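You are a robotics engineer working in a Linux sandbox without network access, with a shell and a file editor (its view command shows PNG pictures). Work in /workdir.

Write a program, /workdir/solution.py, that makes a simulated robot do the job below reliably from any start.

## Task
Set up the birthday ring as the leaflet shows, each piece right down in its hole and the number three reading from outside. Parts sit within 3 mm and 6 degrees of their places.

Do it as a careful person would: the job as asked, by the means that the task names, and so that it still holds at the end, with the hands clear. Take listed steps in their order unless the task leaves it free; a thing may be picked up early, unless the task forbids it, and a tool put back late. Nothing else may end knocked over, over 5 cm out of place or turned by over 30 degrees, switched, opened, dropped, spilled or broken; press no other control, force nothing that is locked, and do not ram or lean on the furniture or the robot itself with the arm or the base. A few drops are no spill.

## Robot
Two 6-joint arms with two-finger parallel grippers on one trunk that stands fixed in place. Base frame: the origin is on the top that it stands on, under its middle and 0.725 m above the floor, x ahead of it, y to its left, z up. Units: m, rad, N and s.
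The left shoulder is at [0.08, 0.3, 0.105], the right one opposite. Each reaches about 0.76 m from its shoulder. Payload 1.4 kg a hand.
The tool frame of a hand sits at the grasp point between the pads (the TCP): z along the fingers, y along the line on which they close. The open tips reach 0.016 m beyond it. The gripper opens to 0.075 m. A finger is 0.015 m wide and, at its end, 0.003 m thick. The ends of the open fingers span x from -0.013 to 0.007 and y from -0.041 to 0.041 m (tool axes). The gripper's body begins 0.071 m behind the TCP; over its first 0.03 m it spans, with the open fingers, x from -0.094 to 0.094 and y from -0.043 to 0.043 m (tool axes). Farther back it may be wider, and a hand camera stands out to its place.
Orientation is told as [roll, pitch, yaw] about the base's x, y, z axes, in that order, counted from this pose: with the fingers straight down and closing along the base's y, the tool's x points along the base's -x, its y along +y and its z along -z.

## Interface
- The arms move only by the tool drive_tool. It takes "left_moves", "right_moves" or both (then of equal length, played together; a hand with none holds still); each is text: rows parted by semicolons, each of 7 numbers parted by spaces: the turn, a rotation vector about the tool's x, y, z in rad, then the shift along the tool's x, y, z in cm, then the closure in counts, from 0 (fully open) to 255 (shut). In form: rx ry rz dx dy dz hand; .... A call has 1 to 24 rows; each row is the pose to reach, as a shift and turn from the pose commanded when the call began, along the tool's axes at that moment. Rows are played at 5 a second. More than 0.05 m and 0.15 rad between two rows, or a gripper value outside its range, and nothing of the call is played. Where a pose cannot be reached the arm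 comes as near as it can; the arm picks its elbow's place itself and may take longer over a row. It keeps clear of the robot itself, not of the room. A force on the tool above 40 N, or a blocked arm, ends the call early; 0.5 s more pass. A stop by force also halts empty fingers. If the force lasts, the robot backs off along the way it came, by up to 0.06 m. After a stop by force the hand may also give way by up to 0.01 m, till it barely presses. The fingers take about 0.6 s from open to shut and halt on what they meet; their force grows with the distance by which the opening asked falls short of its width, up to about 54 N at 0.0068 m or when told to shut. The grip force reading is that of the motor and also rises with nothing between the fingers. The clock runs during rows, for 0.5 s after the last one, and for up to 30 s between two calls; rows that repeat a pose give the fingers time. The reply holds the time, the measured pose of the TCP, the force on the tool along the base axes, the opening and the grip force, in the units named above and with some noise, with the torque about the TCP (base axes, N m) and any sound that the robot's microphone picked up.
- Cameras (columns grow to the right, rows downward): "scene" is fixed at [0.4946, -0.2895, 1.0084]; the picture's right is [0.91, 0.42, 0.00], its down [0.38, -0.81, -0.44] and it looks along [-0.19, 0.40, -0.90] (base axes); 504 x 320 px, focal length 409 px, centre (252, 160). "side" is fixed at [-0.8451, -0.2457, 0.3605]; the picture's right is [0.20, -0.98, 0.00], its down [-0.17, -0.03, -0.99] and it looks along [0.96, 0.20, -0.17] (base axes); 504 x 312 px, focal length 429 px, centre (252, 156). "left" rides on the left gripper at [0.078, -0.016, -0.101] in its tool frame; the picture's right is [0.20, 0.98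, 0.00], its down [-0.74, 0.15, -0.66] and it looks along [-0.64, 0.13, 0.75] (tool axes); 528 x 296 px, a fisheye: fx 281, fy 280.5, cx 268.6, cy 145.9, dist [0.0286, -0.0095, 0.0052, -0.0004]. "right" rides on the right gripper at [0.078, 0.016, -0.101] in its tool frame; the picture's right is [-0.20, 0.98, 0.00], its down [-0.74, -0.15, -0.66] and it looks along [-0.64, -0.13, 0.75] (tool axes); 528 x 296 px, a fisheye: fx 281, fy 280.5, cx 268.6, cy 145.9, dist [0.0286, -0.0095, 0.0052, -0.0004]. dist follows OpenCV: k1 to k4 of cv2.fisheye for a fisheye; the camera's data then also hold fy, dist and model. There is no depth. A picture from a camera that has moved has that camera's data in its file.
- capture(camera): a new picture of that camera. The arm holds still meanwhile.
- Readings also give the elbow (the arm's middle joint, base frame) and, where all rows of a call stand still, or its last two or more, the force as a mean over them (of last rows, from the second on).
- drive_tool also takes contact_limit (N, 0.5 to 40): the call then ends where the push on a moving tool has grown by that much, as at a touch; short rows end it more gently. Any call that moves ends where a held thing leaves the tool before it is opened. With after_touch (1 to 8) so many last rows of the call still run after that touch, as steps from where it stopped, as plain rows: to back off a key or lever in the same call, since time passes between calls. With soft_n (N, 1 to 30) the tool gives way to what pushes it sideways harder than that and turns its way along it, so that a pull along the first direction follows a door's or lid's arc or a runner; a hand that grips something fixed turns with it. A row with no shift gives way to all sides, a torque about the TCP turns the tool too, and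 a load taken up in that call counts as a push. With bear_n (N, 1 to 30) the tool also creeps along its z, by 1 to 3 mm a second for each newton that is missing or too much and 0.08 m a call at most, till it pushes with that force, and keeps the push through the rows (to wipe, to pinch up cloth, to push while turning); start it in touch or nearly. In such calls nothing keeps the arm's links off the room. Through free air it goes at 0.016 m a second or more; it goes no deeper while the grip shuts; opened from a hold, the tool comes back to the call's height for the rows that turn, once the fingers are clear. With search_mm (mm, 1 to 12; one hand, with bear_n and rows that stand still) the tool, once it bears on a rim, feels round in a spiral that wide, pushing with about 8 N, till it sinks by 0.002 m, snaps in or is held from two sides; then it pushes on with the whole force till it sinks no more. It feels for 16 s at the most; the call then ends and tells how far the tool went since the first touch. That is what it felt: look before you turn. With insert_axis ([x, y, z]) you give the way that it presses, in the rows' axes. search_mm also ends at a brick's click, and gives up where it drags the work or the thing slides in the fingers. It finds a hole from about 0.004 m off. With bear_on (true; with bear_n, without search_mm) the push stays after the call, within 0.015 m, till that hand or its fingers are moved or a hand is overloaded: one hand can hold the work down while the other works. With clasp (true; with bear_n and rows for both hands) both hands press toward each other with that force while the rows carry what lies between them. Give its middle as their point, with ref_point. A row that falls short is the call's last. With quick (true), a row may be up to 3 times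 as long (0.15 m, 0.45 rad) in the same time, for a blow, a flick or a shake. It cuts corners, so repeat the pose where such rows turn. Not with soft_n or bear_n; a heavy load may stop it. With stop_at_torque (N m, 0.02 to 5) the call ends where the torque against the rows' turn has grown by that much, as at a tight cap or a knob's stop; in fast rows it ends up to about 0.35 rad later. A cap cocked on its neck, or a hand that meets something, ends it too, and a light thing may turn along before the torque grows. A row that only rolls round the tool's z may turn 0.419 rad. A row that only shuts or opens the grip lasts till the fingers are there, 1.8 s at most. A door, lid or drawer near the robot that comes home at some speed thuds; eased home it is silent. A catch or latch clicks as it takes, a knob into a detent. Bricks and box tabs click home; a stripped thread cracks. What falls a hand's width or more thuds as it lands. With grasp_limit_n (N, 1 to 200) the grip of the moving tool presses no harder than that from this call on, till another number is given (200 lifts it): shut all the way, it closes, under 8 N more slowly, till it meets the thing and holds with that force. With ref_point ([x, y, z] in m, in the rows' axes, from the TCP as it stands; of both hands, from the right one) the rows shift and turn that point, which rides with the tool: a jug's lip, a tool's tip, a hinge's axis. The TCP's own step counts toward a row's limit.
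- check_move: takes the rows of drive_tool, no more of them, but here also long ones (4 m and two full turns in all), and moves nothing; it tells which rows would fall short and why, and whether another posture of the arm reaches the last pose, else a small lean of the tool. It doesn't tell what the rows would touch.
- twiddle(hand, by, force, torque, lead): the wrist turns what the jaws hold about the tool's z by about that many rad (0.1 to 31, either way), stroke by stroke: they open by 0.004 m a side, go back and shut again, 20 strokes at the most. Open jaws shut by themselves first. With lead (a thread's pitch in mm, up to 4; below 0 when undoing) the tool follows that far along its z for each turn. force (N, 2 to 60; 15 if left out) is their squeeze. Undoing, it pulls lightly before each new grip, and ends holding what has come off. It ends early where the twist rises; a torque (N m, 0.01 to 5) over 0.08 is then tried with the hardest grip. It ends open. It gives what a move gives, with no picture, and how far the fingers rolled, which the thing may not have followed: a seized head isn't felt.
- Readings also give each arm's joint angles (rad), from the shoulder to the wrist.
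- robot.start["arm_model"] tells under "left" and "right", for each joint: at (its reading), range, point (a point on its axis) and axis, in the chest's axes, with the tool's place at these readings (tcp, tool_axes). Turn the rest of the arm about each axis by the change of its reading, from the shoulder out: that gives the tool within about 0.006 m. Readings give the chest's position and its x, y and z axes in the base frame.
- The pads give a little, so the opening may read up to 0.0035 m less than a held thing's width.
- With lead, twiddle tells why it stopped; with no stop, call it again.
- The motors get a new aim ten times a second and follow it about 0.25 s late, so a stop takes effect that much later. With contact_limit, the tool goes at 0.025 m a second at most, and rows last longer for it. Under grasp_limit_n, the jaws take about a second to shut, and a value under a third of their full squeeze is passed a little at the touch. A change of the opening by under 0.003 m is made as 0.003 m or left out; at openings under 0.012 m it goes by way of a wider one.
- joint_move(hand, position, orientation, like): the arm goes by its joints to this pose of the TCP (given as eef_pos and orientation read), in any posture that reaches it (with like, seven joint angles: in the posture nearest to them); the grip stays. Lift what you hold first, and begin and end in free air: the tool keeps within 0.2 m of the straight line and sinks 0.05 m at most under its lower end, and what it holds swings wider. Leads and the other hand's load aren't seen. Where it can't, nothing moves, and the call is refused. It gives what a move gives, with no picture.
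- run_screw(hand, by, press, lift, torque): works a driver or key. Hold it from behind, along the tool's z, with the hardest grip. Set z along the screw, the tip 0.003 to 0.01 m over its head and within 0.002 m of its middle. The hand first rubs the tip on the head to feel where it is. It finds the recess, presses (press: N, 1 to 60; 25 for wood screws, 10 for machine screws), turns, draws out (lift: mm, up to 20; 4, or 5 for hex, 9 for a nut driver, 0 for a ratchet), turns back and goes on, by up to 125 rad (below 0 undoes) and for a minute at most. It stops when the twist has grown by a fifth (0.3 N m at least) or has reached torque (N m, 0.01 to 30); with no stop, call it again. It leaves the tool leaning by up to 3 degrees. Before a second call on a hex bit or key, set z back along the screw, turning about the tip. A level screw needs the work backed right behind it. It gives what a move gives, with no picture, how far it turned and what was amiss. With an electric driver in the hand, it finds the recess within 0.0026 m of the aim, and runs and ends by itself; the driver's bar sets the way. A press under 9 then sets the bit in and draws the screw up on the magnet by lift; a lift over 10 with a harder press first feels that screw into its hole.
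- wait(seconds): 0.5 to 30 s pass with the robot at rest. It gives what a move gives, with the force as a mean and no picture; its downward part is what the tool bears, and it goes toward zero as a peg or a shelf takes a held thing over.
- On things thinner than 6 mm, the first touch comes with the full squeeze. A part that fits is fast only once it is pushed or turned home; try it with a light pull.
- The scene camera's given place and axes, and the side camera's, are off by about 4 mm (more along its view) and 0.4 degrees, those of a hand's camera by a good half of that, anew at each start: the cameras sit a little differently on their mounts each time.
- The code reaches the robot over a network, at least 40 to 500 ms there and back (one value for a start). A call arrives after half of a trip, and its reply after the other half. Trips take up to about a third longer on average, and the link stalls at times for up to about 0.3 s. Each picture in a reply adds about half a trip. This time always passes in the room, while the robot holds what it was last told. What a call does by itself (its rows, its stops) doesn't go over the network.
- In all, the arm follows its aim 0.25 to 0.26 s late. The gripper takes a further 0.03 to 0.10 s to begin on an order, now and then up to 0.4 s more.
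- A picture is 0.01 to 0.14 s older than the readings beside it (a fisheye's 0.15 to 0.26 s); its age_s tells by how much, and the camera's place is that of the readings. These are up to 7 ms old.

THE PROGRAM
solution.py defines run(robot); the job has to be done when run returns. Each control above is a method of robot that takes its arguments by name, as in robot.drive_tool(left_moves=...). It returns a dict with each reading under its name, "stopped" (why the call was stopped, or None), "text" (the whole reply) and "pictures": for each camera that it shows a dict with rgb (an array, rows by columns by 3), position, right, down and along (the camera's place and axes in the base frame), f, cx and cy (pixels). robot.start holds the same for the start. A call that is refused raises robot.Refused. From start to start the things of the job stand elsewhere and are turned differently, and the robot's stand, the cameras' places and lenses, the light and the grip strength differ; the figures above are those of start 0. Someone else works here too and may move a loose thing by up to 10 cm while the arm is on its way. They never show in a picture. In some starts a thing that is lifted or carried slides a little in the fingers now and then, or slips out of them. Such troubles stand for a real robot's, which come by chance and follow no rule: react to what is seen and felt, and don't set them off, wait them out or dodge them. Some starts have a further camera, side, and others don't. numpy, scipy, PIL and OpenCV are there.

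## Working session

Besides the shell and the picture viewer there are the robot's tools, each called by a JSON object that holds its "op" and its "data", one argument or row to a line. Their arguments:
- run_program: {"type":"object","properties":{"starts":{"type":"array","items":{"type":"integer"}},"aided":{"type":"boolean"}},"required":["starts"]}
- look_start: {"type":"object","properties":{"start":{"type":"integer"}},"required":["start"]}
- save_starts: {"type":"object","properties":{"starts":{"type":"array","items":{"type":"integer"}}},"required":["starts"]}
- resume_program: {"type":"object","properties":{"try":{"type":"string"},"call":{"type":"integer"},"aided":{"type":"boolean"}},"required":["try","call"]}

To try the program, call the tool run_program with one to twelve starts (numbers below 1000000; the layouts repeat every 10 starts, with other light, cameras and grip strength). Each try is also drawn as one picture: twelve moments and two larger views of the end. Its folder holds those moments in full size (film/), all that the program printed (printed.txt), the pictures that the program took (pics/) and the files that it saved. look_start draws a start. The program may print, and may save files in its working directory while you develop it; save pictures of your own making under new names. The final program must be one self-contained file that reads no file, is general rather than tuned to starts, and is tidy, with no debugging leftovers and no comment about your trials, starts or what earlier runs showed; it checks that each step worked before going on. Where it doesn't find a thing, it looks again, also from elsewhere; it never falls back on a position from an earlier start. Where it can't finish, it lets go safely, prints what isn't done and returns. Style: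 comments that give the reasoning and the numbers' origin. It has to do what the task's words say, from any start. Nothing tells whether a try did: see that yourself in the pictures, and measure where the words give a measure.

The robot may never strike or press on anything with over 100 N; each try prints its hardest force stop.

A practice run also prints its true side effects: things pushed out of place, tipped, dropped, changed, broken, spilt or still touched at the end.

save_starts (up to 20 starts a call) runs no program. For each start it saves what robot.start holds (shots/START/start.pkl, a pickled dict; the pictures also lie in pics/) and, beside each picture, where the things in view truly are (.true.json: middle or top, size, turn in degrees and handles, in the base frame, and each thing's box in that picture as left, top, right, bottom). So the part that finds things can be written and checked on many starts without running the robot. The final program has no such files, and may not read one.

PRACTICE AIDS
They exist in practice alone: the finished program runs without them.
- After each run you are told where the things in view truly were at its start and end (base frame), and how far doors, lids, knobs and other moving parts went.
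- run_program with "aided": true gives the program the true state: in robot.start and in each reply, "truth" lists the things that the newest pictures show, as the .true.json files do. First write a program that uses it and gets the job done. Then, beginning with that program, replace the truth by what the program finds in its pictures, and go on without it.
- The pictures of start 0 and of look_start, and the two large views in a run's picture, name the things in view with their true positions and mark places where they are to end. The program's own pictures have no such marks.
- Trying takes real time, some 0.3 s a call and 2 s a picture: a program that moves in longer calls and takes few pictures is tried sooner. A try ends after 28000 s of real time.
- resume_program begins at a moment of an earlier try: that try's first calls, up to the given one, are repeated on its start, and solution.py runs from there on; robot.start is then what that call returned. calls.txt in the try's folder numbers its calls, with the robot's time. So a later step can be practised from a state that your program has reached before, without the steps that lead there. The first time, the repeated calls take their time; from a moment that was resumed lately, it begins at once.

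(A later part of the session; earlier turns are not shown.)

```bash
cd /workdir && head -c 29000 src/50_job.py
```

```text
# ---------------------------------------------------------------- what is where

# How well a piece's pose is known before a fit (m, rad), where it stands loose.
STANDING = spread(0.008, 0.008, 0.004, deg(1.5), deg(1.5), deg(15))
SIGHTED = spread(0.003, 0.003, 0.0015, deg(1.5), deg(1.5), deg(10))


def seat(kind, hole):
    """Where a piece belongs, in the ring's frame."""
    depth = HOLE_DEPTH + (CUP_DEPTH - HOLDER.height if kind.is_candle else 0)
    return hole_frame(hole) @ upright(-depth * UP, np.pi / 2)


def apart(first, second):
    """The level distance between two places."""
    return np.linalg.norm((first - second)[:2])


class Table:
    """What the cameras have shown of the things on the table."""

    def __init__(self, arms):
        self.arms = arms
        self.ring = self.leaflet = None
        self.done = []              # the steps (kind, hole) whose piece is in the ring
        self.loose = []             # (kind, pose) of the other pieces, as a hand camera last saw them

    def mouth(self, kind, hole):
        """The opening that takes a piece: a hole of the ring, or the cup of the holder in it."""
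        return self.ring @ hole_frame(hole) @ frame((HOLDER.height - HOLE_DEPTH) * kind.is_candle * UP)

    def seats(self):
        return [(kind, seat(kind, hole)) for kind, hole in self.done]

    def seated(self):
        return [(kind, self.ring @ pose) for kind, pose in self.seats()]

    def empty_holes(self):
        return sorted(set(range(6)) - {hole for _, hole in self.done})

    def obstacles(self, working, but=None):
        """Everything that a hand has to keep clear of, but for what stands at one place."""
        clouds = [apply(pose, kind.skin) for kind, pose in self.loose + self.seated()
                  if but is None or apart(pose[:3, 3], but) > 0.015]
        clouds += [MAST] + [ARM_FOOT + arm.base for arm in self.arms]
        clouds += [apply(arm.pose(), arm.skin(FULL_OPENING)) for arm in self.arms if arm is not working]
        if self.leaflet is not None:
            clouds.append(apply(self.leaflet, on_leaflet(np.r_[-0.55:0.55:45j], np.r_[0:1:30j])))
        return cKDTree(np.vstack(clouds))

    def in_range(self, place):
        """Could a piece be here? What shows on or behind the leaflet is print."""
        if self.leaflet is not None:
            across, behind, _ = apply(inv(self.leaflet), place)
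            if abs(across) < 0.3 + behind and behind > -0.01:
                return False
        return place[0] > -0.1 and any(0.1 < arm.distance(place) < 0.62 for arm in self.arms)

    def unhidden(self, view, things, place=None):
        """The part of a picture that neither the hand nor these things hide; with a place, only
        those that stand before it count."""
        free, eye = view.free.copy(), view.pose[:3, 3]
        for kind, pose in things:
            if place is None or (apart(pose[:3, 3], eye) < apart(place, eye) and apart(pose[:3, 3], place) > 0.015):
                free &= ~kind.seated.mask(view, inv(view.pose) @ pose, 3)
        return free

    def fit_ring(self, view, guess):
        """The ring's pose in the camera's axes, its information, and the share of the outline in
        view that lies on edges. The pale rims are faint in places, so the figures and holders
        count as part of the ring; the candles don't, for they may lean."""
        prior = pose = inv(view.pose) @ guess
        seated = [(kind, guess @ place) for kind, place in self.seats()]
        free = self.unhidden(view, seated)
        pieces = [(kind, place, self.unhidden(view, seated, apply(guess, place[:3, 3])))
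                  for kind, place in self.seats() if not kind.is_candle]
        for reach in (8, 5, 3, 2, 2) if view.fisheye else (3, 2, 2):
            outlines = [ring_edges(view, pose, self.empty_holes(), free, reach)]
            for kind, place, in_view in pieces:
                points, *rest = shape_edges(view, kind.seated, kind.colour, pose @ place, in_view, reach, spacing=3)
                outlines.append((apply(place, points), *rest))
            points, edges, normals, found = (np.concatenate(part) for part in zip(*outlines))
            if found.sum() < 40:
                return prior, np.zeros((6, 6)), 0.0
            pose, information, miss = fit_to_edges(view, pose, points[found], edges[found], normals[found],
                                                   prior, spread(*[0.02] * 3, *[0.06] * 3), max(0.3, reach / 5))
        return pose, information, np.sum(np.abs(miss) < 0.8) / len(points)

    def find_ring(self, view, around, reach):
        """The fit of the ring in a picture, or None. A true one has over half its outline on
        edges, other round things a third."""
        yaw = 0.0 if self.ring is None else bearing(self.ring[:, 0])
        for centre in ring_centres(view, around, reach):
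            # The holes keep their numbers unless the ring has been moved and its pieces say otherwise.
            moved = self.done and apart(centre, self.ring[:3, 3]) > 0.02
            guess, score = ring_turn(view, upright(centre, yaw), np.pi if moved else np.pi / 6,
                                     self.empty_holes(), self.seats())
            fit = self.fit_ring(view, guess)
            if score > 0.3 and fit[2] > 0.55:
                return fit
        return None

    def candidates(self, view, kind):
        """(match, pose) of what looks like a loose piece of this kind, the best first."""
        def wanted(place):
            return (self.in_range(place) and apart(place, view.pose[:3, 3]) < (0.4 if view.fisheye else np.inf)
                    and all(apart(place, pose[:3, 3]) > 0.025 for other, pose in self.seated()
                            if other.colour == kind.colour))

        rests = [(kind.waiting, upright(TRAY_FLOOR * UP, yaw)) for yaw in ([0] if kind.is_round else deg(np.r_[0:360:20]))]
        return [entry for entry in sightings(view, kind, rests, wanted)[:6] if entry[0] > 0.7 * kind.least_match]

    def take_stock(self, view):
        """Note the loose pieces that a hand's picture shows, and give them."""
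        seen, to_camera = [], inv(view.pose)
        for kind in dict(step for step in STEPS if step not in self.done):
            for _, pose in self.candidates(view, kind):
                local, _, share = fit_shape(view, kind.waiting, kind.colour, to_camera @ pose, STANDING, view.free)
                pose = view.pose @ local
                # True pieces have 0.7 of their outline and more on edges, look-alikes under 0.6.
                if (share > 0.66 and match(view, kind.waiting, kind.colour, local) > kind.least_match
                        and all(apart(pose[:3, 3], place[:3, 3]) > 0.02 for other, place in seen if other is kind)):
                    seen.append((kind, pose))

        def still_there(kind, pose):
            if any(other is kind and apart(pose[:3, 3], place[:3, 3]) < 0.025 for other, place in seen):
                return False
            hidden = view.shows(view.project(apply(pose, kind.waiting.core))).mean() < 0.8
            nearby = to_camera @ grid(pose, span(0.012, 0.004), span(0.012, 0.004))
            return hidden or colour_cover(view, kind.waiting, kind.colour, nearby, view.free).max() > 0.15

        self.loose = seen + [entry for entry in self.loose if still_there(*entry)]
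        return seen

    def off_seat(self, view, ring, kind, hole):
        """How a piece lies off its seat (six numbers), or None where the picture doesn't show it.
        The ring's pose is in the camera's axes."""
        right = ring @ seat(kind, hole)
        free = self.unhidden(view, self.seated(), (view.pose @ right)[:3, 3])
        if view.shows(view.pixel(apply(right, kind.seated.core)), free).mean() < 0.6:
            return None
        # It may stand higher in its hole, and the three may face any way.
        yaws = [0] if kind.is_round else deg(np.r_[-180:180:10])
        guesses = np.array([right @ upright(rise * UP, yaw) for rise in np.r_[0:0.016:0.002] for yaw in yaws])
        guess = guesses[np.argmax(colour_cover(view, kind.seated, kind.colour, guesses, free))]
        stiffness = spread(0.001, 0.001, 0.005, deg(2), deg(2), deg(10))
        fits = [fit_shape(view, kind.seated, kind.colour, start, stiffness, free, slide=4) for start in (right, guess)]
        local, _, share = fits[int(fits[1][2] > fits[0][2] + 0.1)]
        off = gap(right, local)
        off[5] *= not kind.is_round
        note("seat", kind.name, round(share, 2), off[:3] * 1e3, np.degrees(off[3:]))
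        return off if share > 0.55 else None


# ---------------------------------------------------------------- the job

# A seated candle with its wick is the tallest thing on the table, 0.115 m. The arm sags up to 1 cm.
CARRY_HEIGHT = 0.135
# Where the foot is aimed, try by try, from the middle of the hole (mm, toward its high side and across).
AIMS = [(1.2, 0), (1.2, 0), (2.4, 0), (1.2, 1.2), (1.2, -1.2), (0, 0), (2.4, 1.2), (2.4, -1.2), (3.6, 0), (-1, 0)]
TWIST = deg(3.5)


class Job:
    def __init__(self, robot):
        self.robot = robot
        self.arms = [Arm(robot, side) for side in ("left", "right")]
        self.table = Table(self.arms)
        self.arm = None                         # the one that works
        self.placing = 0                        # counts up whenever the ring has moved
        self.kind = self.held = None            # what the hand holds, and its pose in the tool's axes
        self.mouth = self.turn = self.spin = None

    # ---- getting about

    def travel(self, goal, opening=None):
        hang = FINGERTIP[2] + (0 if self.held is None else self.kind.tip)
        closure = None if opening is None else closure_for(opening)
        self.arm.move(*self.arm.route(goal, CARRY_HEIGHT + hang), rest=2, closure=closure)

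    def go_look(self, place, **wish):
        """Take the hand's camera to where it sees a place; false if there is no such pose."""
        hand = self.arm.skin(FULL_OPENING)
        if self.held is not None:
            hand = np.vstack([hand, apply(self.held, self.kind.skin)])
        pose = viewpoint(self.arm, hand, place, self.table.obstacles(self.arm), **wish)
        if pose is not None:
            self.travel(pose, FULL_OPENING if self.held is None else None)
        return pose is not None

    def park(self, arm):
        """Draw an arm in and swing it to its own side."""
        outward = np.sign(arm.base[1]) * deg(35)
        goal = hand_pose(arm.base + 0.26 * heading(outward) + 0.19 * UP, outward, deg(15))
        arm.move(*arm.route(goal, goal[2, 3]))

    def use_arm(self, *places):
        """Work with the arm that is nearer to these places; keep the same one while it reaches."""
        def stretch(arm):
            return max(arm.distance(place) for place in places)

        if self.arm is None or stretch(self.arm) > 0.57:
            self.arm = min(self.arms, key=stretch)
        for arm in self.arms:
            if arm is not self.arm and any(apart(arm.pose()[:3, 3], place) < 0.2 for place in places):
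                self.park(arm)
        if not self.arm.sights:
            self.calibrate()

    def calibrate(self):
        """The fingers tell where the camera sits. Four sights of the ring, from postures as unlike
        as may be, tell the joints' errors."""
        for turn, tilt in ((0, 15), (-60, 5), (50, 15), (0, 0)):
            self.view_ring(turn=deg(turn), tilt=deg(tilt))

    # ---- looking

    def look(self):
        view = self.arm.look()
        view.past_fingers = view.free
        if self.held is not None:
            view.free = view.free & ~self.kind.shape.mask(view, inv(self.arm.mount) @ self.held, 3)
        return view

    def scene(self):
        return View(self.robot.capture(camera="scene")["pictures"]["scene"])

    def ring_from_afar(self):
        """Find the ring with the scene camera; if an arm hides it, with the arms out of the way."""
        table = self.table
        for arm in [None] + sorted(self.arms, key=lambda arm: arm is not self.arm):
            if arm:
                self.park(arm)
            view = self.scene()
            fit = table.find_ring(view, [0.3, 0], 0.6)
            if fit:
                # That camera judges distance poorly; the table's level gives it better.
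                middle = view.on_level(view.pixel(apply(fit[0], RING_TOP * UP)), RING_TOP)
                table.ring = upright(middle * [1, 1, 0], bearing((view.pose @ fit[0])[:, 0]))
                if table.leaflet is None:
                    table.leaflet = find_leaflet(view, table.ring)
                self.placing += 1
                return
        raise Trouble("the ring is not to be seen")

    def view_ring(self, turn=0.0, tilt=deg(5)):
        """Look at the whole ring with the working hand, and learn from it. Gives the picture
        and the ring's pose in its camera's axes."""
        table = self.table
        for aside in deg([0, 40, -40]):
            if self.go_look(table.ring[:3, 3], turn=turn + aside, tilt=tilt):
                view = self.look()
                fit = table.find_ring(view, table.ring[:3, 3], 0.13)
                if fit:
                    moved = gap(table.ring, view.pose @ fit[0])
                    note("ring", round(fit[2], 2), moved[:3] * 1e3, np.degrees(moved[3:]))
                    # A calibrated arm sees it within 4 mm of where it was, any arm within 35.
                    limit = 0.004 if len(self.arm.sights) >= 4 else 0.035
                    self.placing += np.linalg.norm(moved[:2]) > limit or abs(moved[5]) > limit / RING_OUTER
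                    table.ring = self.arm.learn(view, fit[0], fit[1], self.placing)
                    return view, fit[0]
            self.ring_from_afar()
        raise Trouble("the hand's camera does not find the ring")

    def places_to_search(self, kind):
        """(place, the hand's turn): where the piece was last seen, what looks like it from afar,
        these again from other sides, and then all round the ring."""
        table = self.table
        places = sorted((pose[:3, 3] for other, pose in table.loose if other is kind), key=self.arm.distance)
        yield from product(places, [0.0])
        for hidden in (False, True):
            if hidden:
                self.park(self.arm)
            view = self.scene()
            # The small pieces hardly show from afar, but they share a tray with two bright candles.
            for other in [kind] + [BLUE, RED] * (kind.is_candle or kind is HOLDERS):
                for _, pose in table.candidates(view, other)[:2]:
                    if all(apart(pose[:3, 3], place) > 0.04 for place in places):
                        places.append(pose[:3, 3])
                        yield pose[:3, 3], 0.0
        yield from product(places, deg([50, -50]))
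        for distance, turn in product((0.42, 0.27), deg([0, 30, -30, 60, -60])):
            place = self.arm.base + distance * heading(self.arm.radial(table.ring[:3, 3]) + turn)
            if table.in_range(place):
                yield place, 0.0

    def find(self, kind):
        """Look with a hand's camera till it shows a piece of this kind; gives the nearest one."""
        for place, turn in self.places_to_search(kind):
            self.use_arm(place, self.table.ring[:3, 3])
            if self.go_look(place, turn=turn):
                found = [pose for other, pose in self.table.take_stock(self.look()) if other is kind]
                if found:
                    return min(found, key=lambda pose: self.arm.distance(pose[:3, 3]))
        raise Trouble(f"no {kind.name} is to be seen")

    def find_front(self):
        """Number the holes from the front: that is the side from which the three reads in its rack."""
        table = self.table
        three = self.find(NUMBER)
        # Seen edge on, it could be taken for its mirror image: look at its face or its back.
        turn = wrap(bearing(three[:, 1]) - self.arm.radial(three[:3, 3]), np.pi)
        if abs(turn) > deg(50) and self.go_look(three[:3, 3], turn=turn):
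            three = next((pose for kind, pose in table.take_stock(self.look()) if kind is NUMBER), three)
        holes = np.round(wrap(bearing(-three[:, 1]) - bearing(table.ring[:, 0])) / (np.pi / 3))
        table.ring = table.ring @ upright([0, 0, 0], holes * np.pi / 3)
        self.placing += 1

    # ---- taking a piece

    def hand_yaws(self, kind, piece):
        """A round piece can be taken from any side; the three by its faces."""
        return self.arm.radial(piece[:3, 3]) + TURNS if kind.is_round else bearing(piece[:, 0]) + np.array([0, np.pi])

    def plan(self, kind, piece, hole):
        """The hand's yaw and tilt for taking a piece, such that it can also be put in its hole."""
        mouth = self.table.mouth(kind, hole)
        round_piece, round_hole = (self.table.obstacles(self.arm, but=pose[:3, 3]) for pose in (piece, mouth))
        yaws, plans = self.hand_yaws(kind, piece), []
        for tilt, choice in product(deg([10, 15, 20, 25, 30]), [yaws] if kind.is_round else yaws[:, None]):
            pick = plan_pick(self.arm, kind, piece, tilt, round_piece, choice)
            if pick:
                held = inv(upright(piece[:3, 3], pick[1]) @ grasp(kind, tilt)) @ piece
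                place = plan_place(self.arm, kind, held, mouth, round_hole)
                if place:
                    plans.append((pick[0] + place[0] + ((tilt - deg(15)) / deg(7)) ** 2, pick[1], tilt))
        if not plans:
            raise Trouble(f"the {kind.name} or its hole is out of reach")
        note("plan", round(min(plans)[0], 1), np.degrees([wrap(min(plans)[1] - self.arm.radial(piece[:3, 3])), min(plans)[2]]))
        return min(plans)[1:]

    def take_hold(self, kind, shape, piece, yaw, tilt):
        """Come down on an upright piece in stages, looking at it anew from each, and grip it."""
        arm = self.arm
        piece = upright(piece[:3, 3], yaw if kind.is_round else bearing(piece[:, 0]))
        hand = upright([0, 0, 0], yaw - bearing(piece[:, 0])) @ grasp(kind, tilt)
        rise = max(0.04, kind.shape.height + 0.012 - kind.tip)
        self.travel(arm.within_reach(shifted(piece @ hand, rise * UP - 0.015 * heading(yaw))), kind.opening)
        for height in (0.022, 0, 0, 0, 0, None):
            view = self.look()
            free, guess = self.table.unhidden(view, self.table.loose, piece[:3, 3]), inv(view.pose) @ piece
            nearby = inv(view.pose) @ grid(piece, span(0.012, 0.001), span(0.012, 0.001))
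            start = nearby[np.argmax(colour_cover(view, shape, kind.colour, nearby, free))] if height else None
            local, _, share = fit_shape(view, shape, kind.colour, guess, STANDING if height else SIGHTED, free, start)
            if share < 0.55:
                raise Trouble(f"the {kind.name} is no longer where it was")
            seen = view.pose @ local
            if kind.is_round:
                seen = seen @ upright([0, 0, 0], yaw - bearing(seen[:, 0]))
            piece = upright(seen[:3, 3], bearing(seen[:, 0]))
            off = gap(piece @ hand, arm.pose())
            note("pick", kind.name, share, piece[:3, 3] * 1e3, off[:3] * 1e3, np.degrees(off[3:]))
            if np.all(np.abs(off[:3]) < [0.002, 0.0018, 0.0017]) or height is None:
                break
            if height:
                arm.move(shifted(piece @ hand, (height + 0.01) * UP), speed=0.3)
            if np.linalg.norm(off[:3]) > 0.01:
                arm.follow(shifted(piece @ hand, (height + 0.005) * UP))
                arm.follow(shifted(piece @ hand, height * UP))
            else:
                self.steer(frame(piece[:3, 3], (piece @ hand)[:3, :3]), inv(piece @ hand) @ piece, 0.001)
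        held = inv(arm.pose()) @ seen
        arm.grip(0)
        width = arm.opening()
        if abs(width - kind.width) > 0.004:
            arm.grip(kind.opening)
            raise Trouble(f"the grip on the {kind.name} reads {width:.4f} m")
        held[1, 3] -= apply(held, kind.tip * UP)[1]          # the fingers have centred it
        self.table.loose = [entry for entry in self.table.loose if apart(entry[1][:3, 3], piece[:3, 3]) > 0.02]
        self.kind, self.held = kind, held

    def steer(self, goal, carried, within):
        """Bring a frame that rides with the tool to the goal's origin, within so much along the
        goal's axes. Each move ends some tenths of a millimetre off, by chance, so small steps go
        on till one ends well."""
        for count in range(16):
            error = -(inv(goal) @ self.arm.pose() @ carried)[:3, 3]
            if np.all(np.abs(error) < np.multiply(within, 1 + count / 16)):
                break
            if np.linalg.norm(error) > 0.012 - 0.0005 * count:
                raise Trouble("something holds the hand back")
            self.arm.play([shifted(self.arm.command, goal[:3, :3] @ (0.6 * error).clip(-0.0008, 0.0008))])
        note("steer", count, -error * 1e3)

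    def draw_out(self):
        """Lift straight out of a hole, in steps so that the tool's drift is taken back each time."""
        start = self.arm.pose()
        for height in (0.008, 0.016, 0.035):
            self.arm.follow(shifted(start, height * UP), speed=0.1 if height < 0.02 else 0.2)

    def sight_held(self, view):
        """Measure how the piece lies in the fingers: it may have slid or turned between them."""
        kind, to_camera = self.kind, inv(self.arm.mount)
        if self.arm.opening() < kind.width / 2:
            raise Trouble(f"the {kind.name} has slipped out of the fingers")
        local, share = fit_held(view, kind, to_camera @ self.held, to_camera)
        moved = gap(self.held, self.arm.mount @ local)
        note("held", round(share, 2), moved[:3] * 1e3, np.degrees(moved[3:]), self.arm.opening() * 1e3)
        if share < 0.5:
            raise Trouble(f"the {kind.name} is not in the fingers as it should be")
        self.held = self.arm.mount @ local
        view.free = view.past_fingers & ~kind.shape.mask(view, local, 3)

    # ---- putting it in

    def over(self, offset, angle=0.0, twist=0.0):
        """The tool's pose with the held piece's foot at this offset from the mouth."""
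        return leaning(self.mouth, self.spin + twist, offset, angle) @ inv(self.held)

    def foot(self):
        return (inv(self.mouth) @ self.arm.pose() @ self.held)[:3, 3]

    def carry(self, hole):
        """Bring the held piece over its hole, by way of a new look at the ring."""
        self.sight_held(self.view_ring()[0])
        mouth = self.table.mouth(self.kind, hole)
        plan = plan_place(self.arm, self.kind, self.held, mouth, self.table.obstacles(self.arm, but=mouth[:3, 3]))
        if plan is None:
            raise Trouble(f"the hole for the {self.kind.name} is out of reach")
        self.turn, self.spin = plan[1]
        self.mouth = mouth @ upright([0, 0, 0], self.turn)
        note("place plan", plan[0], np.degrees([wrap(forward(self.over(UP * 0)) - self.arm.radial(mouth[:3, 3])), wrap(self.spin)]))
        self.travel(self.over(0.035 * UP, LEAN))

    def sight_mouth(self, view, hole):
        """Measure the mouth in a close picture: from the ring, and for a candle from its holder."""
        guess = inv(view.pose) @ self.table.ring
        local, information, share = self.table.fit_ring(view, self.table.ring)
        known = spread(0.003, 0.003, 0.0015, deg(0.4), deg(0.4), deg(2))
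        local = guess @ nudge(np.linalg.solve(information + known, information @ gap(guess, local)))
        mouth, cup_share = local @ hole_frame(hole), 1.0
        if self.kind.is_candle:
            stiffness = spread(0.0015, 0.0015, 0.0005, deg(1), deg(1), 0.01)
            holder, _, cup_share = fit_shape(view, HOLDERS.seated, "yellow", mouth @ frame(-HOLE_DEPTH * UP),
                                             stiffness, view.free, slide=6)
            mouth = frame(apply(holder, HOLDER.height * UP), mouth[:3, :3])
        before, self.mouth = self.mouth, view.pose @ mouth @ upright([0, 0, 0], self.turn)
        note("mouth", round(share, 2), round(cup_share, 2), gap(before, self.mouth)[:3] * 1e3, "foot", self.foot() * 1e3)
        if min(share, cup_share) < 0.45:
            raise Trouble("the hole is not where it was")
        self.table.ring = view.pose @ local

    def hover(self, hole, aim):
        """Bring the leaning foot to a millimetre over the mouth. The piece is measured while it is
        well clear, where the hole's dark edge can't be taken for its own."""
        arm, low = self.arm, self.kind.foot_radius * np.sin(LEAN)
        arm.move(self.over(aim + 0.03 * UP, LEAN), speed=0.5)
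        arm.move(self.over(aim + 0.018 * UP, LEAN), speed=0.15, rest=2)
        view = self.look()
        self.sight_held(view)
        self.sight_mouth(view, hole)
        for height in (0.008, 0.003):
            arm.follow(self.over(aim + (low + height) * UP, LEAN), speed=0.08)
        self.sight_mouth(self.look(), hole)
        self.steer(self.mouth @ frame(aim + (low + 0.0012) * UP), self.held, [0.0005, 0.0004, 0.0008])

    def twisting(self, start, end, angles=(0, 0), rows=12):
        """Command the foot from one offset to another while the piece twists to and fro about its
        own axis: a sliding contact gives way to a small push where a resting one sticks."""
        shares = np.linspace(0, 1, rows)
        twists = np.r_[np.resize([TWIST, TWIST, -TWIST, -TWIST], rows - 1), 0]
        self.arm.trace([self.over(start + share * (end - start), np.interp(share, [0, 1], angles), twist)
                        for share, twist in zip(shares, twists)])
        note(" twisted", self.foot() * 1e3, self.arm.reading("ft_force"))

    def work_in(self, aim):
        """Set the foot's low edge in the hole, draw it against the wall there, which centres it,
        and bring the piece upright. The soft arm turns each millimetre beyond a touch into
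        about 2 N. True if the foot has gone in."""
        self.arm.take_lead()
        start = self.foot()
        pressed = np.r_[start[:2], -0.003]
        self.arm.trace([self.over(start + share * (pressed - start), LEAN) for share in (0.3, 0.6, 1, 1)])
        note(" pressed", self.foot() * 1e3)
        drawn, upright_in = pressed + [-0.005, 0, -0.002], pressed - aim + [-0.001, 0, -0.006]
        self.twisting(pressed, drawn, (LEAN, LEAN))
        self.twisting(drawn, upright_in, (LEAN, 0))
        return self.foot()[2] < -0.0035

    def push_home(self):
        """Push on to 5 mm beyond the floor of the hole. True if the foot has come down on it."""
        self.twisting(self.foot(), -(self.kind.depth + 0.005) * UP, rows=9)
        return self.foot()[2] < 0.002 - self.kind.depth

    def ease(self):
        """Stop pressing."""
        self.arm.play([self.arm.read_pose()] * 2)

    def insert(self, hole):
        self.carry(hole)
        for along, across in AIMS:
            aim = np.array([along, across, 0]) / 1000
            self.hover(hole, aim)
            if self.work_in(aim) and self.push_home():
                return
            self.ease()
            self.draw_out()
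        raise Trouble(f"the {self.kind.name} does not go into its hole")

    def release(self):
        """Open a centimetre a side and rise till the fingertips are over the piece."""
        arm, kind = self.arm, self.kind
        self.ease()
        arm.grip(kind.width + 0.02)
        self.kind = self.held = None
        start = arm.pose()
        arm.follow(shifted(start, 0.015 * UP))
        arm.follow(arm.within_reach(shifted(start, max(0.04, kind.shape.height - kind.tip + 0.015) * UP)), speed=0.3)

    # ---- checking

    def inspect(self, steps):
        """How the pieces of these steps lie off their seats; None for one that isn't there.
        What one picture doesn't show well is looked at from other sides."""
        found = dict.fromkeys(steps)
        for turn in deg([0, 60, -60]):
            unseen = [step for step in steps if found[step] is None]
            if unseen:
                view, ring = self.view_ring(turn=turn)
                found.update({step: self.table.off_seat(view, ring, *step) for step in unseen})
        return found

    def mend(self, kind, hole, off):
        """Take hold of a piece that stands too high or faces wrongly, turn it and push it down."""
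        piece = self.table.ring @ seat(kind, hole) @ nudge(off)
        obstacles = self.table.obstacles(self.arm, but=piece[:3, 3])
        # What the wrist can't turn at one go is left for the next grip.
        for twist, tilt in product(-off[5] * np.array([1, 0.5]), deg([15, 10, 25])):
            plan = plan_pick(self.arm, kind, piece, tilt, obstacles, self.hand_yaws(kind, piece), twist)
            if plan:
                break
        else:
            raise Trouble(f"the {kind.name} can't be reached in its hole")
        self.take_hold(kind, kind.seated, piece, plan[1], tilt)
        self.mouth, self.sp
```

```bash
cd /workdir && tail -c +29001 src/50_job.py; cat dev/main.py dev/devlog.py dev/build.sh
```

```text
in = self.arm.pose() @ self.held @ frame((kind.depth - off[2]) * UP), 0.0
        self.arm.take_lead()
        foot = self.foot()
        self.arm.trace([self.over(foot, 0, share * twist) for share in np.linspace(0, 1, 3 + int(abs(twist) / deg(4)))])
        self.spin = twist
        self.push_home()
        self.release()

    def is_right(self, off):
        """Well within what the task allows: 3 mm and 6 degrees."""
        return off is not None and off[2] < 0.002 and abs(off[5]) < deg(3.5)

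    def settle(self, kind, hole, off):
        """See to it that a piece is right down and faces rightly, starting from a first sight of it."""
        for _ in range(4):
            if not self.is_right(off):
                off = self.inspect([(kind, hole)])[kind, hole]
            if self.is_right(off):
                return
            if off is None:
                self.table.done.remove((kind, hole))
                raise Trouble(f"the {kind.name} is not in its hole")
            self.mend(kind, hole, off)
            off = None

    def place(self, kind, hole):
        if self.held is None:
            piece = self.find(kind)
            self.use_arm(piece[:3, 3], self.table.mouth(kind, hole)[:3, 3])
            self.take_hold(kind, kind.waiting, piece, *self.plan(kind, piece, hole))
            self.draw_out()
        self.insert(hole)
        self.release()
        self.table.done.append((kind, hole))
        view = self.look()
        self.settle(kind, hole, self.table.off_seat(view, self.table.fit_ring(view, self.table.ring)[0], kind, hole))

    def recover(self):
        """After trouble: stop pressing, rise, and open the hand if the piece has left it."""
        self.ease()
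        if self.arm.pose()[2, 3] < 0.1:
            self.draw_out()
        if self.held is not None and self.arm.opening() < self.kind.width / 2:
            self.kind = self.held = None
            self.arm.grip(0.04)

    def work(self):
        self.ring_from_afar()
        self.use_arm(self.table.ring[:3, 3])
        self.find_front()
        for kind, hole in STEPS:
            for attempt in range(4):
                try:
                    self.place(kind, hole)
                    break
                except Trouble as trouble:
                    print(trouble)
                    self.scene()
                    self.recover()
            else:
                raise Trouble("gave up")
        note("final", [bool(self.is_right(off)) for off in self.inspect(STEPS[3:]).values()])
        self.park(self.arm)

NOW=[None]; TXT=[]
def _time():
    for _,_,r in NOW[0].log[::-1]:
        if 'time' in r: return r['time']
    return 0
def note(*things):
    TXT.append(' '.join(['%5.0f'%(_time() if NOW[0] else 0)]+[str(round(float(t),4) if isinstance(t,(float,np.floating)) else t) for t in things]))
_print=print
def print(*a):
    note('PRINT',*a); _print('%5.0f'%_time(),*a)
class DevJob(Job):
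    notes=[]
    def look(self):
        v=Job.look(self); import inspect; T=self.table
        self.notes.append(dict(tag=inspect.stack()[1].function,call=len(self.robot.log)-1,pose=v.pose,mount=self.arm.mount,opening=self.arm.opening(),held=self.held,kind=self.kind and self.kind.name,ring=T.ring,leaflet=T.leaflet,done=[(k.name,h) for k,h in T.done],loose=[(k.name,p) for k,p in T.loose],side=self.arm.side))
        note('pic',len(self.notes)-1,self.notes[-1]['tag'],'call',len(self.robot.log)-1)
        return v
def run(robot):
    np.set_printoptions(precision=1,suppress=True,linewidth=190)
    S=NOW[0]=Spy(robot); J=JOB(S)
    try: J.work()
    except Trouble as t: print('TROUBLE',t)
    finally:
        S.save(); pickle.dump(J.notes,open('notes.pkl','wb')); open('notes.txt','w').write('\n'.join(TXT)+'\n')
JOB=DevJob

# ---- development only
import pickle, os, time
class Spy:
    def __init__(s,robot):
        s.r=robot; s.start=robot.start; s.Refused=robot.Refused; s.log=[('start',{},robot.start)]; s.truth=robot.start.get('truth')
    def __getattr__(s,name):
        f=getattr(s.r,name)
        def call(**kw):
            rep=f(**kw); s.log.append((name,kw,rep))
            if rep.get('truth'): s.truth=rep['truth']
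            return rep
        return call
    def save(s): pickle.dump(s.log,open('log.pkl','wb'))
    def things(s,n): return [t for t in s.truth if n in t['name']]
cd /workdir; cat src/*.py dev/devlog.py dev/main.py "$@" > solution.py; python3 -c "import solution" && python3 -m pyflakes solution.py 2>/dev/null | grep -v "imported but unused" | head
```

```bash
cd /workdir && cat src/20_ring.py src/25_shapes.py src/26_kinds.py src/27_fit.py src/28_find.py src/30_hand.py | tail -n +61
```

```text
# ---------------------------------------------------------------- the pieces
# Shapes measured from close pictures (mm). A piece's frame has its origin in the middle of its
# foot and z along its axis. Each is a union of convex parts.

def turned(*profile):
    """A convex part from (radius, height) pairs."""
    return np.vstack([radius * circle(40) + height * UP for radius, height in profile]) / 1000


def bent_rod(middle, bend, first, last, radius):
    """Convex stretches of a round rod bent in the x-z plane, between two angles (degrees)."""
    section, rims = circle(20) * radius, []
    for angle in deg(np.linspace(first, last, 11)):
        outward = np.array([np.cos(angle), 0, np.sin(angle)])
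        rims.append([middle[0], 0, middle[1]] + (bend + section[:, :1]) * outward + section[:, 1:2] * [0, 1, 0])
    return [np.vstack(pair) / 1000 for pair in zip(rims, rims[1:])]


def box(*limits):
    return np.array(list(product(*limits))) / 1000


def skin(parts, spacing=0.006):
    """Points all over the surfaces of convex parts."""
    found = []
    for part in parts:
        faces = ConvexHull(part).equations
        axes = [np.arange(low, high + spacing, spacing) for low, high in zip(part.min(axis=0), part.max(axis=0))]
        lattice = np.stack(np.meshgrid(*axes), axis=-1).reshape(-1, 3)
        outside = lattice @ faces[:, :3].T + faces[:, 3]
        nearest, outside = outside.argmax(axis=1), outside.max(axis=1)
        found.append((lattice - outside[:, None] * faces[nearest, :3])[np.abs(outside) < 0.6 * spacing])
    return np.vstack(found)


class Shape:
    """coloured: the parts in the piece's own colour; plain: the others; mouth: the rim of a dark
    opening; floor: the height below which it is hidden in a hole."""

    def __init__(self, coloured, plain=(), mouth=None, floor=-1.0):
        self.parts = list(coloured) + list(plain)
        self.coloured = len(coloured)
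        self.mouth, self.floor = mouth, floor
        core = np.vstack([part.mean(axis=0) + share * (part - part.mean(axis=0))
                          for part in coloured for share in (0.85, 0.7, 0.35)])
        core = core[core[:, 2] > floor]
        self.core = core[np.linspace(0, len(core) - 1, 47).astype(int)]
        self.height = max(part[:, 2].max() for part in self.parts)
        self.radius = max(np.hypot(*part[:, :2].T).max() for part in self.parts)

    def sunk(self, depth):
        return Shape(self.parts[:self.coloured], self.parts[self.coloured:], self.mouth, depth)

    def mask(self, view, pose, grow=0, coloured_only=False):
        parts = self.parts[:self.coloured] if coloured_only else self.parts
        return hull_mask(view, [view.pixel(apply(pose, part)) for part in parts], grow)

    def outline(self, view, pose, spacing=1.5):
        """Points of the silhouette (piece's axes), their pixels, outward normals in the picture
        and the part of each; -1 marks the rim of the dark mouth."""
        parts = list(self.parts)
        if self.mouth is not None and inv(pose)[2, 3] > self.height + 0.03:
            parts.append(self.mouth)
        hulls, found = [], []
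        for index, part in enumerate(parts):
            local = apply(pose, part)
            flat = (local[:, :2] / np.maximum(local[:, 2:], 0.01) * view.focal[0]).astype(np.float32)
            loop = cv2.convexHull(flat, returnPoints=False).ravel()
            loop = np.r_[loop, loop[0]]
            sides = np.diff(flat[loop], axis=0)
            run = np.r_[0, np.cumsum(np.linalg.norm(sides, axis=1))]
            at = np.arange(0.3, run[-1], spacing)
            side = np.searchsorted(run, at) - 1
            share = ((at - run[side]) / (run[side + 1] - run[side]))[:, None]
            first, second = part[loop[side]], part[loop[side + 1]]
            found.append((first + share * (second - first), unit(second - first),
                          flat[loop[side]] + share * sides[side], np.full(len(at), index)))
            outward = unit(np.c_[sides[:, 1], -sides[:, 0]])
            hulls.append((outward, np.sum(outward * flat[loop[:-1]], axis=1)))
        points, along, flat, owner = (np.concatenate(x) for x in zip(*found))
        keep = points[:, 2] > self.floor
        for index, (outward, limit) in enumerate(hulls[:len(self.parts)]):
            keep &= (owner == index) | (owner == len(self.parts)) | ((flat @ outward.T - limit).max(axis=1) > -0.02)
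        points, along, owner = points[keep], along[keep], owner[keep]
        pixels = view.pixel(apply(pose, points))
        along = unit(view.pixel(apply(pose, points + 1e-4 * along)) - pixels)
        return points, pixels, np.c_[along[:, 1], -along[:, 0]], np.where(owner == len(self.parts), -1, owner)


PEG = turned((8.2, 0), (8.2, 18))
HOLDER = Shape([turned((8.2, 0), (8.2, 15.7)), turned((16.1, 15.7), (16.1, 17.6)), turned((8.55, 17.6), (8.55, 28.6))],
               mouth=turned((6.35, 28.6)))
# In its rack a candle ends in a clear edge; without that only its tip would tell its height.
CANDLE, RACKED_CANDLE = (Shape([turned((6.2, low), (6.2, 84.4), (2.4, 92))]) for low in (0, 12.5))
TREE = Shape([turned((17.9, 17.6), (17.9, 27), (10.5, 34.7)), turned((14.4, 34.7), (14.4, 43.9), (6.7, 51.7)),
              turned((10.45, 51.7), (10.45, 60.8), (2.6, 68.6))], [PEG])
TOADSTOOL = Shape([turned((17.9, 42), (17.9, 50.2), (14.5, 57.1), (7.9, 61.8), (1, 63.1))],
                  [PEG, turned((9.2, 18.4), (7.5, 42))])
# The three reads the right way from its -y side.
THREE = Shape(bent_rod((0, 34), 12.8, -157, 98, 5.1) + bent_rod((0, 58), 10.85, -100, 158, 5.1), [PEG])


TRAY_FLOOR = 0.005          # the pieces' feet stand this high in the trays
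HOLE_DEPTH, CUP_DEPTH, RACK_DEPTH = 0.014, 0.0235, 0.0135


class Kind:
    """A sort of piece and how it is taken: tip is the fingertips' height above its foot, width
    what the grip then reads, opening that of the approach, and waiting what shows of it in its tray."""

    def __init__(self, name, shape, colour, tip, width, opening, waiting=None):
        self.name, self.shape, self.colour = name, shape, colour
        self.tip, self.width, self.opening = tip, width, opening
        self.is_candle, self.is_round = shape is CANDLE, shape is not THREE
        self.depth = CUP_DEPTH if self.is_candle else HOLE_DEPTH
        self.waiting, self.seated = waiting or shape.sunk(RACK_DEPTH), shape.sunk(self.depth + 0.0015)
        # Glare takes the colour off most of a brass holder; the others match half and more.
        self.least_match = 0.2 if shape is HOLDER else 0.5
        self.skin = skin(shape.parts)
        self.foot_radius = 0.0062 if self.is_candle else 0.0082


HOLDERS = Kind("candle holder", HOLDER, "yellow", 0.0222, 0.0152, 0.045, HOLDER)
FIR = Kind("fir tree", TREE, "green", 0.033, 0.0274, 0.055)
MUSHROOM = Kind("toadstool", TOADSTOOL, "red", 0.038, 0.034, 0.055)
NUMBER = Kind("number three", THREE, "purple", 0.036, 0.0096, 0.04)
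RED, YELLOW, BLUE = (Kind(colour + " candle", CANDLE, colour, 0.032, 0.011, 0.04, RACKED_CANDLE)
                     for colour in ("red", "yellow", "blue"))

# The leaflet's steps in their order, each with its hole. Hole 0 is the front one.
STEPS = [(HOLDERS, 1), (HOLDERS, 3), (HOLDERS, 5), (FIR, 2), (MUSHROOM, 4), (NUMBER, 0),
         (RED, 1), (YELLOW, 3), (BLUE, 5)]


def tint_maps(rgb):
    """How much each pixel looks like each of the pieces' colours, from 0 to 1. The offsets lie
    just above what the pale wood reaches; yellow stands for brass too."""
    smooth = cv2.GaussianBlur(rgb.astype(np.float32), (0, 0), 0.6)
    top = smooth.max(axis=2)
    r, g, b = np.moveaxis(smooth, 2, 0) / (top + 12)
    maps = {"red": (r - np.maximum(g, b) - 0.3) / 0.3,
            "green": (g - np.maximum(r, b)) / 0.2,
            "blue": np.minimum(b - r, 3 * (g - r) + 0.1) / 0.4,
            "purple": (np.minimum(r, b) - g) / 0.2,
            "yellow": (np.minimum(r, g) - b - 0.25) / 0.35,
            "dark": (150 - top) / 80}
    return {name: value.clip(0, 1) for name, value in maps.items()}


def colour_cover(view, shape, colour, poses, free):
    """For each of many poses (camera axes), how much of the shape lies on its colour.
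    What the hand hides counts as neither good nor bad."""
    pixels = view.pixel(each(poses, shape.core))
    tint = np.pad(np.where(free, view.tints[colour], np.float32(0.25))[1:-1, 1:-1], 1)
    return sample(tint, pixels).mean(axis=1)


def grid(pose, *ranges):
    """Poses round a given one, shifted along the first two or three axes of the frame it is in."""
    steps = np.stack(np.meshgrid(*ranges), axis=-1).reshape(-1, len(ranges))
    poses = np.repeat(pose[None], len(steps), axis=0)
    poses[:, :len(ranges), 3] += steps
    return poses


def span(reach, step):
    count = int(round(reach / step))
    return step * np.arange(-count, count + 1)


def edge_strength(colours, tint, part, shape, lag):
    """How sharply the colour changes along lines that cross an outline outward, and how much
    that looks like the shape's own edge: there its colour ends. A mouth is dark inside."""
    change = (colours[:, lag:] - colours[:, :-lag]) / (colours[:, lag:] + colours[:, :-lag] + 0.1) * 2
    strength = np.where(part[:, None] < 0, change.mean(axis=2), np.sqrt(np.mean(change ** 2, axis=2)))
    fading = (tint[:, :-lag] - tint[:, lag:]) * (part[:, None] < shape.coloured)
    return strength, strength.clip(0, 0.7) * (0.25 + np.where(part[:, None] < 0, 0.5, fading).clip(-0.2))


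def slide_outline(view, shape, colour, pose, free, reach):
    """Outline points, and where they lie after the shift in the picture that suits best."""
    points, pixels, normals, part = shape.outline(view, pose, spacing=2.5)
    shifts = np.stack(np.meshgrid(span(reach, 1), span(reach, 1)), axis=-1).reshape(-1, 2)
    moved = pixels[:, None] + shifts
    sides = np.concatenate([moved - 1.3 * normals[:, None], moved + 1.3 * normals[:, None]], axis=1)
    _, rank = edge_strength(sample(view.light, sides), sample(view.tints[colour], sides), part, shape, len(shifts))
    score = np.where(view.shows(moved, free), rank, 0.1).mean(axis=0)
    return points, moved[:, np.argmax(score * (1 - 0.2 * np.sum(shifts ** 2, axis=1) / reach ** 2))], normals


def shape_edges(view, shape, colour, pose, free, reach, spacing=1.5):
    """Outline points in view, the edges found across them, their normals and whether each
    edge is clear."""
    points, pixels, normals, part = shape.outline(view, pose, spacing)
    seen = view.shows(pixels, free)
    if seen.sum() < 8:
        return points[:0], pixels[:0], normals[:0], seen[:0]
    points, pixels, normals, part = points[seen], pixels[seen], normals[seen], part[seen]
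    steps, colours = profiles(view, pixels, normals, reach)
    tint = sample(view.tints[colour], pixels[:, None] + steps[None, :, None] * normals[:, None])
    _, rank = edge_strength(colours, tint, part, shape, 4)
    # The place of an edge is that of the steepest change in light itself.
    change = (colours[:, 4:] - colours[:, :-4]) / (colours.mean(axis=1, keepdims=True) + 0.05)
    strength = np.where(part[:, None] < 0, change.mean(axis=2), np.sqrt(np.mean(change ** 2, axis=2)))
    offset, height = peak(steps[2:-2], strength, rank / (1 + (steps[2:-2] / reach) ** 2))
    edges = pixels + offset[:, None] * normals
    return points, edges, normals, (height > 0.12) & view.shows(edges, free)


def fit_shape(view, shape, colour, guess, stiffness, free, start=None, reaches=(4, 2.5, 2, 1.5), slide=10):
    """A shape's pose in the camera's axes, its information, and the share of the outline in
    view that lies on edges."""
    pose = guess if start is None else start
    if slide:
        pose = fit_to_edges(view, pose, *slide_outline(view, shape, colour, pose, free, slide), guess, stiffness, 4)[0]
    for reach in reaches:
        points, edges, normals, found = shape_edges(view, shape, colour, pose, free, reach)
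        if found.sum() < 8:
            return guess, np.zeros((6, 6)), 0.0
        pose, information, miss = fit_to_edges(view, pose, points[found], edges[found], normals[found],
                                               guess, stiffness, max(0.35, reach / 4))
    return pose, information, np.sum(np.abs(miss) < 0.8) / len(points)


# ---------------------------------------------------------------- finding things in a picture

def ring_centres(view, around, reach, count=3):
    """Places near a point where the picture shows two circles of the ring's radii, best first."""
    step = 0.002
    x, y = np.meshgrid(*[span(reach + RING_OUTER, step)] * 2)
    places = np.dstack([x + around[0], y + around[1], np.full_like(x, RING_TOP)])
    pixels = view.project(places)
    level = cv2.GaussianBlur(np.log(sample(view.light, pixels) + 0.02), (0, 0), 0.7)
    # A squared slope keeps an edge's direction but not its sign: the ring is brighter than the
    # table here and darker there. Straight grain cancels out round a circle.
    edge = ((cv2.Sobel(level, -1, 1, 0) + 1j * cv2.Sobel(level, -1, 0, 1)) ** 2).sum(axis=2)
    edge *= view.shows(pixels) / (np.abs(edge) + 1.0)
    x, y = np.meshgrid(*[span(RING_OUTER + 3 * step, step)] * 2)
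    score = 1.0
    for radius in (RING_INNER, RING_OUTER - RING_BEVEL / 2):
        band = np.exp(-0.5 * ((np.hypot(x, y) - radius) / step) ** 2)
        kernel = band * np.exp(2j * np.arctan2(y, x)) / band.sum()
        score = score * (cv2.filter2D(edge.real, -1, kernel.real, borderType=cv2.BORDER_CONSTANT)
                         + cv2.filter2D(edge.imag, -1, kernel.imag, borderType=cv2.BORDER_CONSTANT)).clip(0)
    peaks = np.argwhere((score == cv2.dilate(score, np.ones((15, 15)))) & (score > 0.004))
    peaks = peaks[np.argsort(-score[tuple(peaks.T)])[:count]]
    return [places[row, column] * [1, 1, 0] for row, column in peaks]


def ring_turn(view, ring, reach, empty, seated):
    """The ring turned about its middle, as little as will do, till the empty holes lie on dark
    spots and the seated pieces on their colours; and how well they do, from 0 to 1."""
    angles = span(reach, deg(1))
    turns = np.array([upright([0, 0, 0], angle) for angle in angles])
    poses = inv(view.pose) @ ring @ turns
    scores = [colour_cover(view, kind.seated, kind.colour, poses @ seat, view.free) for kind, seat in seated]
    spots = np.vstack([0.5 * HOLE_RADIUS * circle(12), 1.6 * HOLE_RADIUS * circle(12)])
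    for number in empty:
        pixels = view.pixel(each(poses @ hole_frame(number), spots))
        light = sample(view.light, pixels).mean(axis=2)
        darker = 1 - light[:, :12].mean(axis=1) / (np.median(light[:, 12:], axis=1) + 0.02)
        scores.append(np.where(view.shows(pixels[:, :12]).all(axis=1), (darker / 0.7).clip(0, 1), 0.25))
    score = np.mean(scores, axis=0) - 0.15 * np.abs(angles)
    return ring @ turns[np.argmax(score)], score.max()


def match(view, shape, colour, pose):
    """How well a shape at this pose (camera axes) and a patch of its colour cover each other,
    from 0 to 1. Colour just outside the outline counts against it, as in a bigger thing."""
    mask = shape.mask(view, pose, coloured_only=True)
    area = mask.sum()
    if area < 12 or view.shows(view.pixel(apply(pose, shape.core))).mean() < 0.6:
        return 0.0
    left, top, width, height = cv2.boundingRect(mask.astype(np.uint8))
    margin = 2 + 0.4 * np.sqrt(area)
    window = np.s_[max(0, int(top - margin)):int(top + height + margin) + 1,
                   max(0, int(left - margin)):int(left + width + margin) + 1]
    inside, free = mask[window], view.free[window]
    near = cv2.distanceTransform((~inside).astype(np.uint8), cv2.DIST_L2, 3) < margin
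    tint = (2 * view.tints[colour][window] - 0.3).clip(0, 1) * free
    return tint[inside].sum() / ((inside & free).sum() + tint[near & ~inside].sum())


def patches(view, colour):
    """Middles and sizes (pixels) of the patches of a colour. Gaps from highlights are closed."""
    mask = ((view.tints[colour] > 0.4) & view.free).astype(np.uint8)
    mask = cv2.morphologyEx(mask, cv2.MORPH_CLOSE, np.ones((3, 3), np.uint8))
    _, _, stats, middles = cv2.connectedComponentsWithStats(mask)
    return [(middle, area) for middle, area in zip(middles[1:], stats[1:, cv2.CC_STAT_AREA]) if area >= 10]


def laid_over(view, shape, pose, middle):
    """A pose moved over the table till the shape's colour is centred on this pixel."""
    centre = apply(pose, shape.core).mean(axis=0)
    pose = shifted(pose, view.on_level(middle, centre[2]) - centre)
    rows, columns = np.nonzero(shape.mask(view, inv(view.pose) @ pose, coloured_only=True) & view.free)
    if len(rows):
        spots = view.on_level([middle, [columns.mean(), rows.mean()]], centre[2])
        pose = shifted(pose, spots[0] - spots[1])
    return pose


def sightings(view, kind, rests, wanted):
    """(match, pose) for each patch that could be a piece of this kind in one of these resting
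    poses, at a place for which wanted(place) holds. The best comes first."""
    found, to_camera = [], inv(view.pose)
    for middle, area in patches(view, kind.colour):
        place = view.on_level(middle, 0.03)
        # Every piece shows about 8 square centimetres of its colour; glare may leave little of it.
        size = 8e-4 * (view.focal[0] / np.linalg.norm(place - view.pose[:3, 3])) ** 2
        if not wanted(place) or not 0.1 * size < area < 4 * size:
            continue
        tried = []
        for shape, rest in rests:
            pose = laid_over(view, shape, rest, middle)
            tried.append((match(view, shape, kind.colour, to_camera @ pose), pose))
        found.append(max(tried, key=lambda entry: entry[0]))
    return sorted(found, key=lambda entry: -entry[0])


# The leaflet is a board 0.42 m wide that leans back; it faces its -y, with its foot on its x axis.
LEAFLET_WIDTH, LEAFLET_SLOPE = 0.42, np.array([0.0, 0.16, 0.265])


def on_leaflet(across, up):
    return np.array([a * LEAFLET_WIDTH * heading(0) + u * LEAFLET_SLOPE for a, u in product(across, up)])


def find_leaflet(view, ring):
    """The pose of the big white board that faces the ring, or None."""
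    inside = on_leaflet(np.linspace(-0.47, 0.47, 9), np.linspace(0.03, 0.97, 7))
    outside = np.vstack([on_leaflet(np.linspace(-0.5, 0.5, 12), [-0.06]), on_leaflet([-0.55, 0.55], np.r_[0:1:6j])])
    # Under any colour cast, paper is far less saturated than the table round the ring.
    top = view.light.max(axis=2)
    saturation = np.log((top + 0.01) / (view.light.min(axis=2) + 0.01))
    round_ring = view.project(ring[:3, 3] + 0.14 * circle(60))[None]
    white = (4 - 5 * saturation / np.median(sample(saturation, round_ring))).clip(0, 1)
    white *= top > 0.5 * np.median(sample(top, round_ring))
    # The print is closed over; what lies beyond the picture may or may not be white.
    white = cv2.morphologyEx(white, cv2.MORPH_CLOSE, np.ones((7, 7), np.uint8))
    white = np.pad(white[1:-1, 1:-1], 1, constant_values=0.3)
    best_score, best_pose = 0.4, None
    for yaw in deg(np.r_[0:360:5]):
        poses = inv(view.pose) @ upright(ring[:3, 3], yaw) @ grid(np.eye(4), span(0.25, 0.015), 0.3 + span(0.15, 0.01))
        score = sum(sign * sample(white, view.pixel(each(poses, points))).mean(axis=1)
                    for sign, points in ((1, inside), (-0.7, outside)))
        if score.max() > best_score:
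            best_score, best_pose = score.max(), view.pose @ poses[np.argmax(score)]
    return best_pose


# ---------------------------------------------------------------- the hand's own shape

FINGERTIP = np.array([0.0, 0.0, 0.016])
# Sections of a finger, measured from the hand cameras' pictures (mm, tool axes): z, front and
# back x, and inner and outer face from half the opening.
FINGER = [(16, -7.3, 5, 0.3, 3.3), (-11, -31, 5, 1, 8), (-58.5, -76, 5, 5.2, 28)]


def fingers(opening):
    parts = []
    for side in (1, -1):
        sections = [np.array([[x, side * (500 * opening + y), z] for x in (front, back) for y in (inner, outer)])
                    for z, front, back, inner, outer in FINGER]
        parts += [np.vstack(pair) / 1000 for pair in zip(sections, sections[1:])]
    return Shape(parts)


def rail_mask(view, mount):
    """What the fingers' rail hides along the picture's lower edge."""
    rail = np.array([[x, y, z] for x in (-0.09, 0.0) for y in span(0.075, 0.015) for z in (-0.056, -0.1)])
    return hull_mask(view, [view.pixel(apply(inv(mount), rail))])


def hand_mask(view, mount, opening):
    return fingers(opening).mask(view, inv(mount), grow=3) | rail_mask(view, mount)


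def fit_held(view, kind, guess, tool):
    """The pose of the piece in the fingers and the share of its outline on edges; guess and tool
    are poses in the camera's axes. The camera hardly tells a slide from a turn, so the piece
    counts as unmoved unless another pose suits the picture clearly better."""
    def fit(start, size):
        pinch = apply(inv(start) @ tool, FINGERTIP)
        stiffness = about(pinch, spread(*size * np.array([0.0013, 0.0007, 0.0013, deg(0.8), deg(0.8), deg(0.8)])))
        pose, _, share = fit_shape(view, kind.shape, kind.colour, start, stiffness, view.past_fingers, slide=6)
        count = view.shows(kind.shape.outline(view, pose)[1], view.past_fingers).sum()
        return count * (2 * share - 1), count, share, pose

    unmoved = fit(guess, 1)
    pivots = [tool @ frame(FINGERTIP, rot([0, turn, 0])) @ frame(-FINGERTIP) @ inv(tool) for turn in deg(span(32, 8))]
    moved = max((fit(pivot @ guess @ frame(slide * UP), 2) for pivot, slide in product(pivots, span(0.015, 0.005) - 0.005)),
                key=lambda entry: entry[0])
    note(" alt", unmoved[:3], moved[:3], gap(guess, moved[3])[:3] * 1e3, np.degrees(gap(guess, moved[3])[3:]))
    _, _, share, pose = moved if moved[0] > unmoved[0] + 0.25 * unmoved[1] else unmoved
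    return pose, share
```

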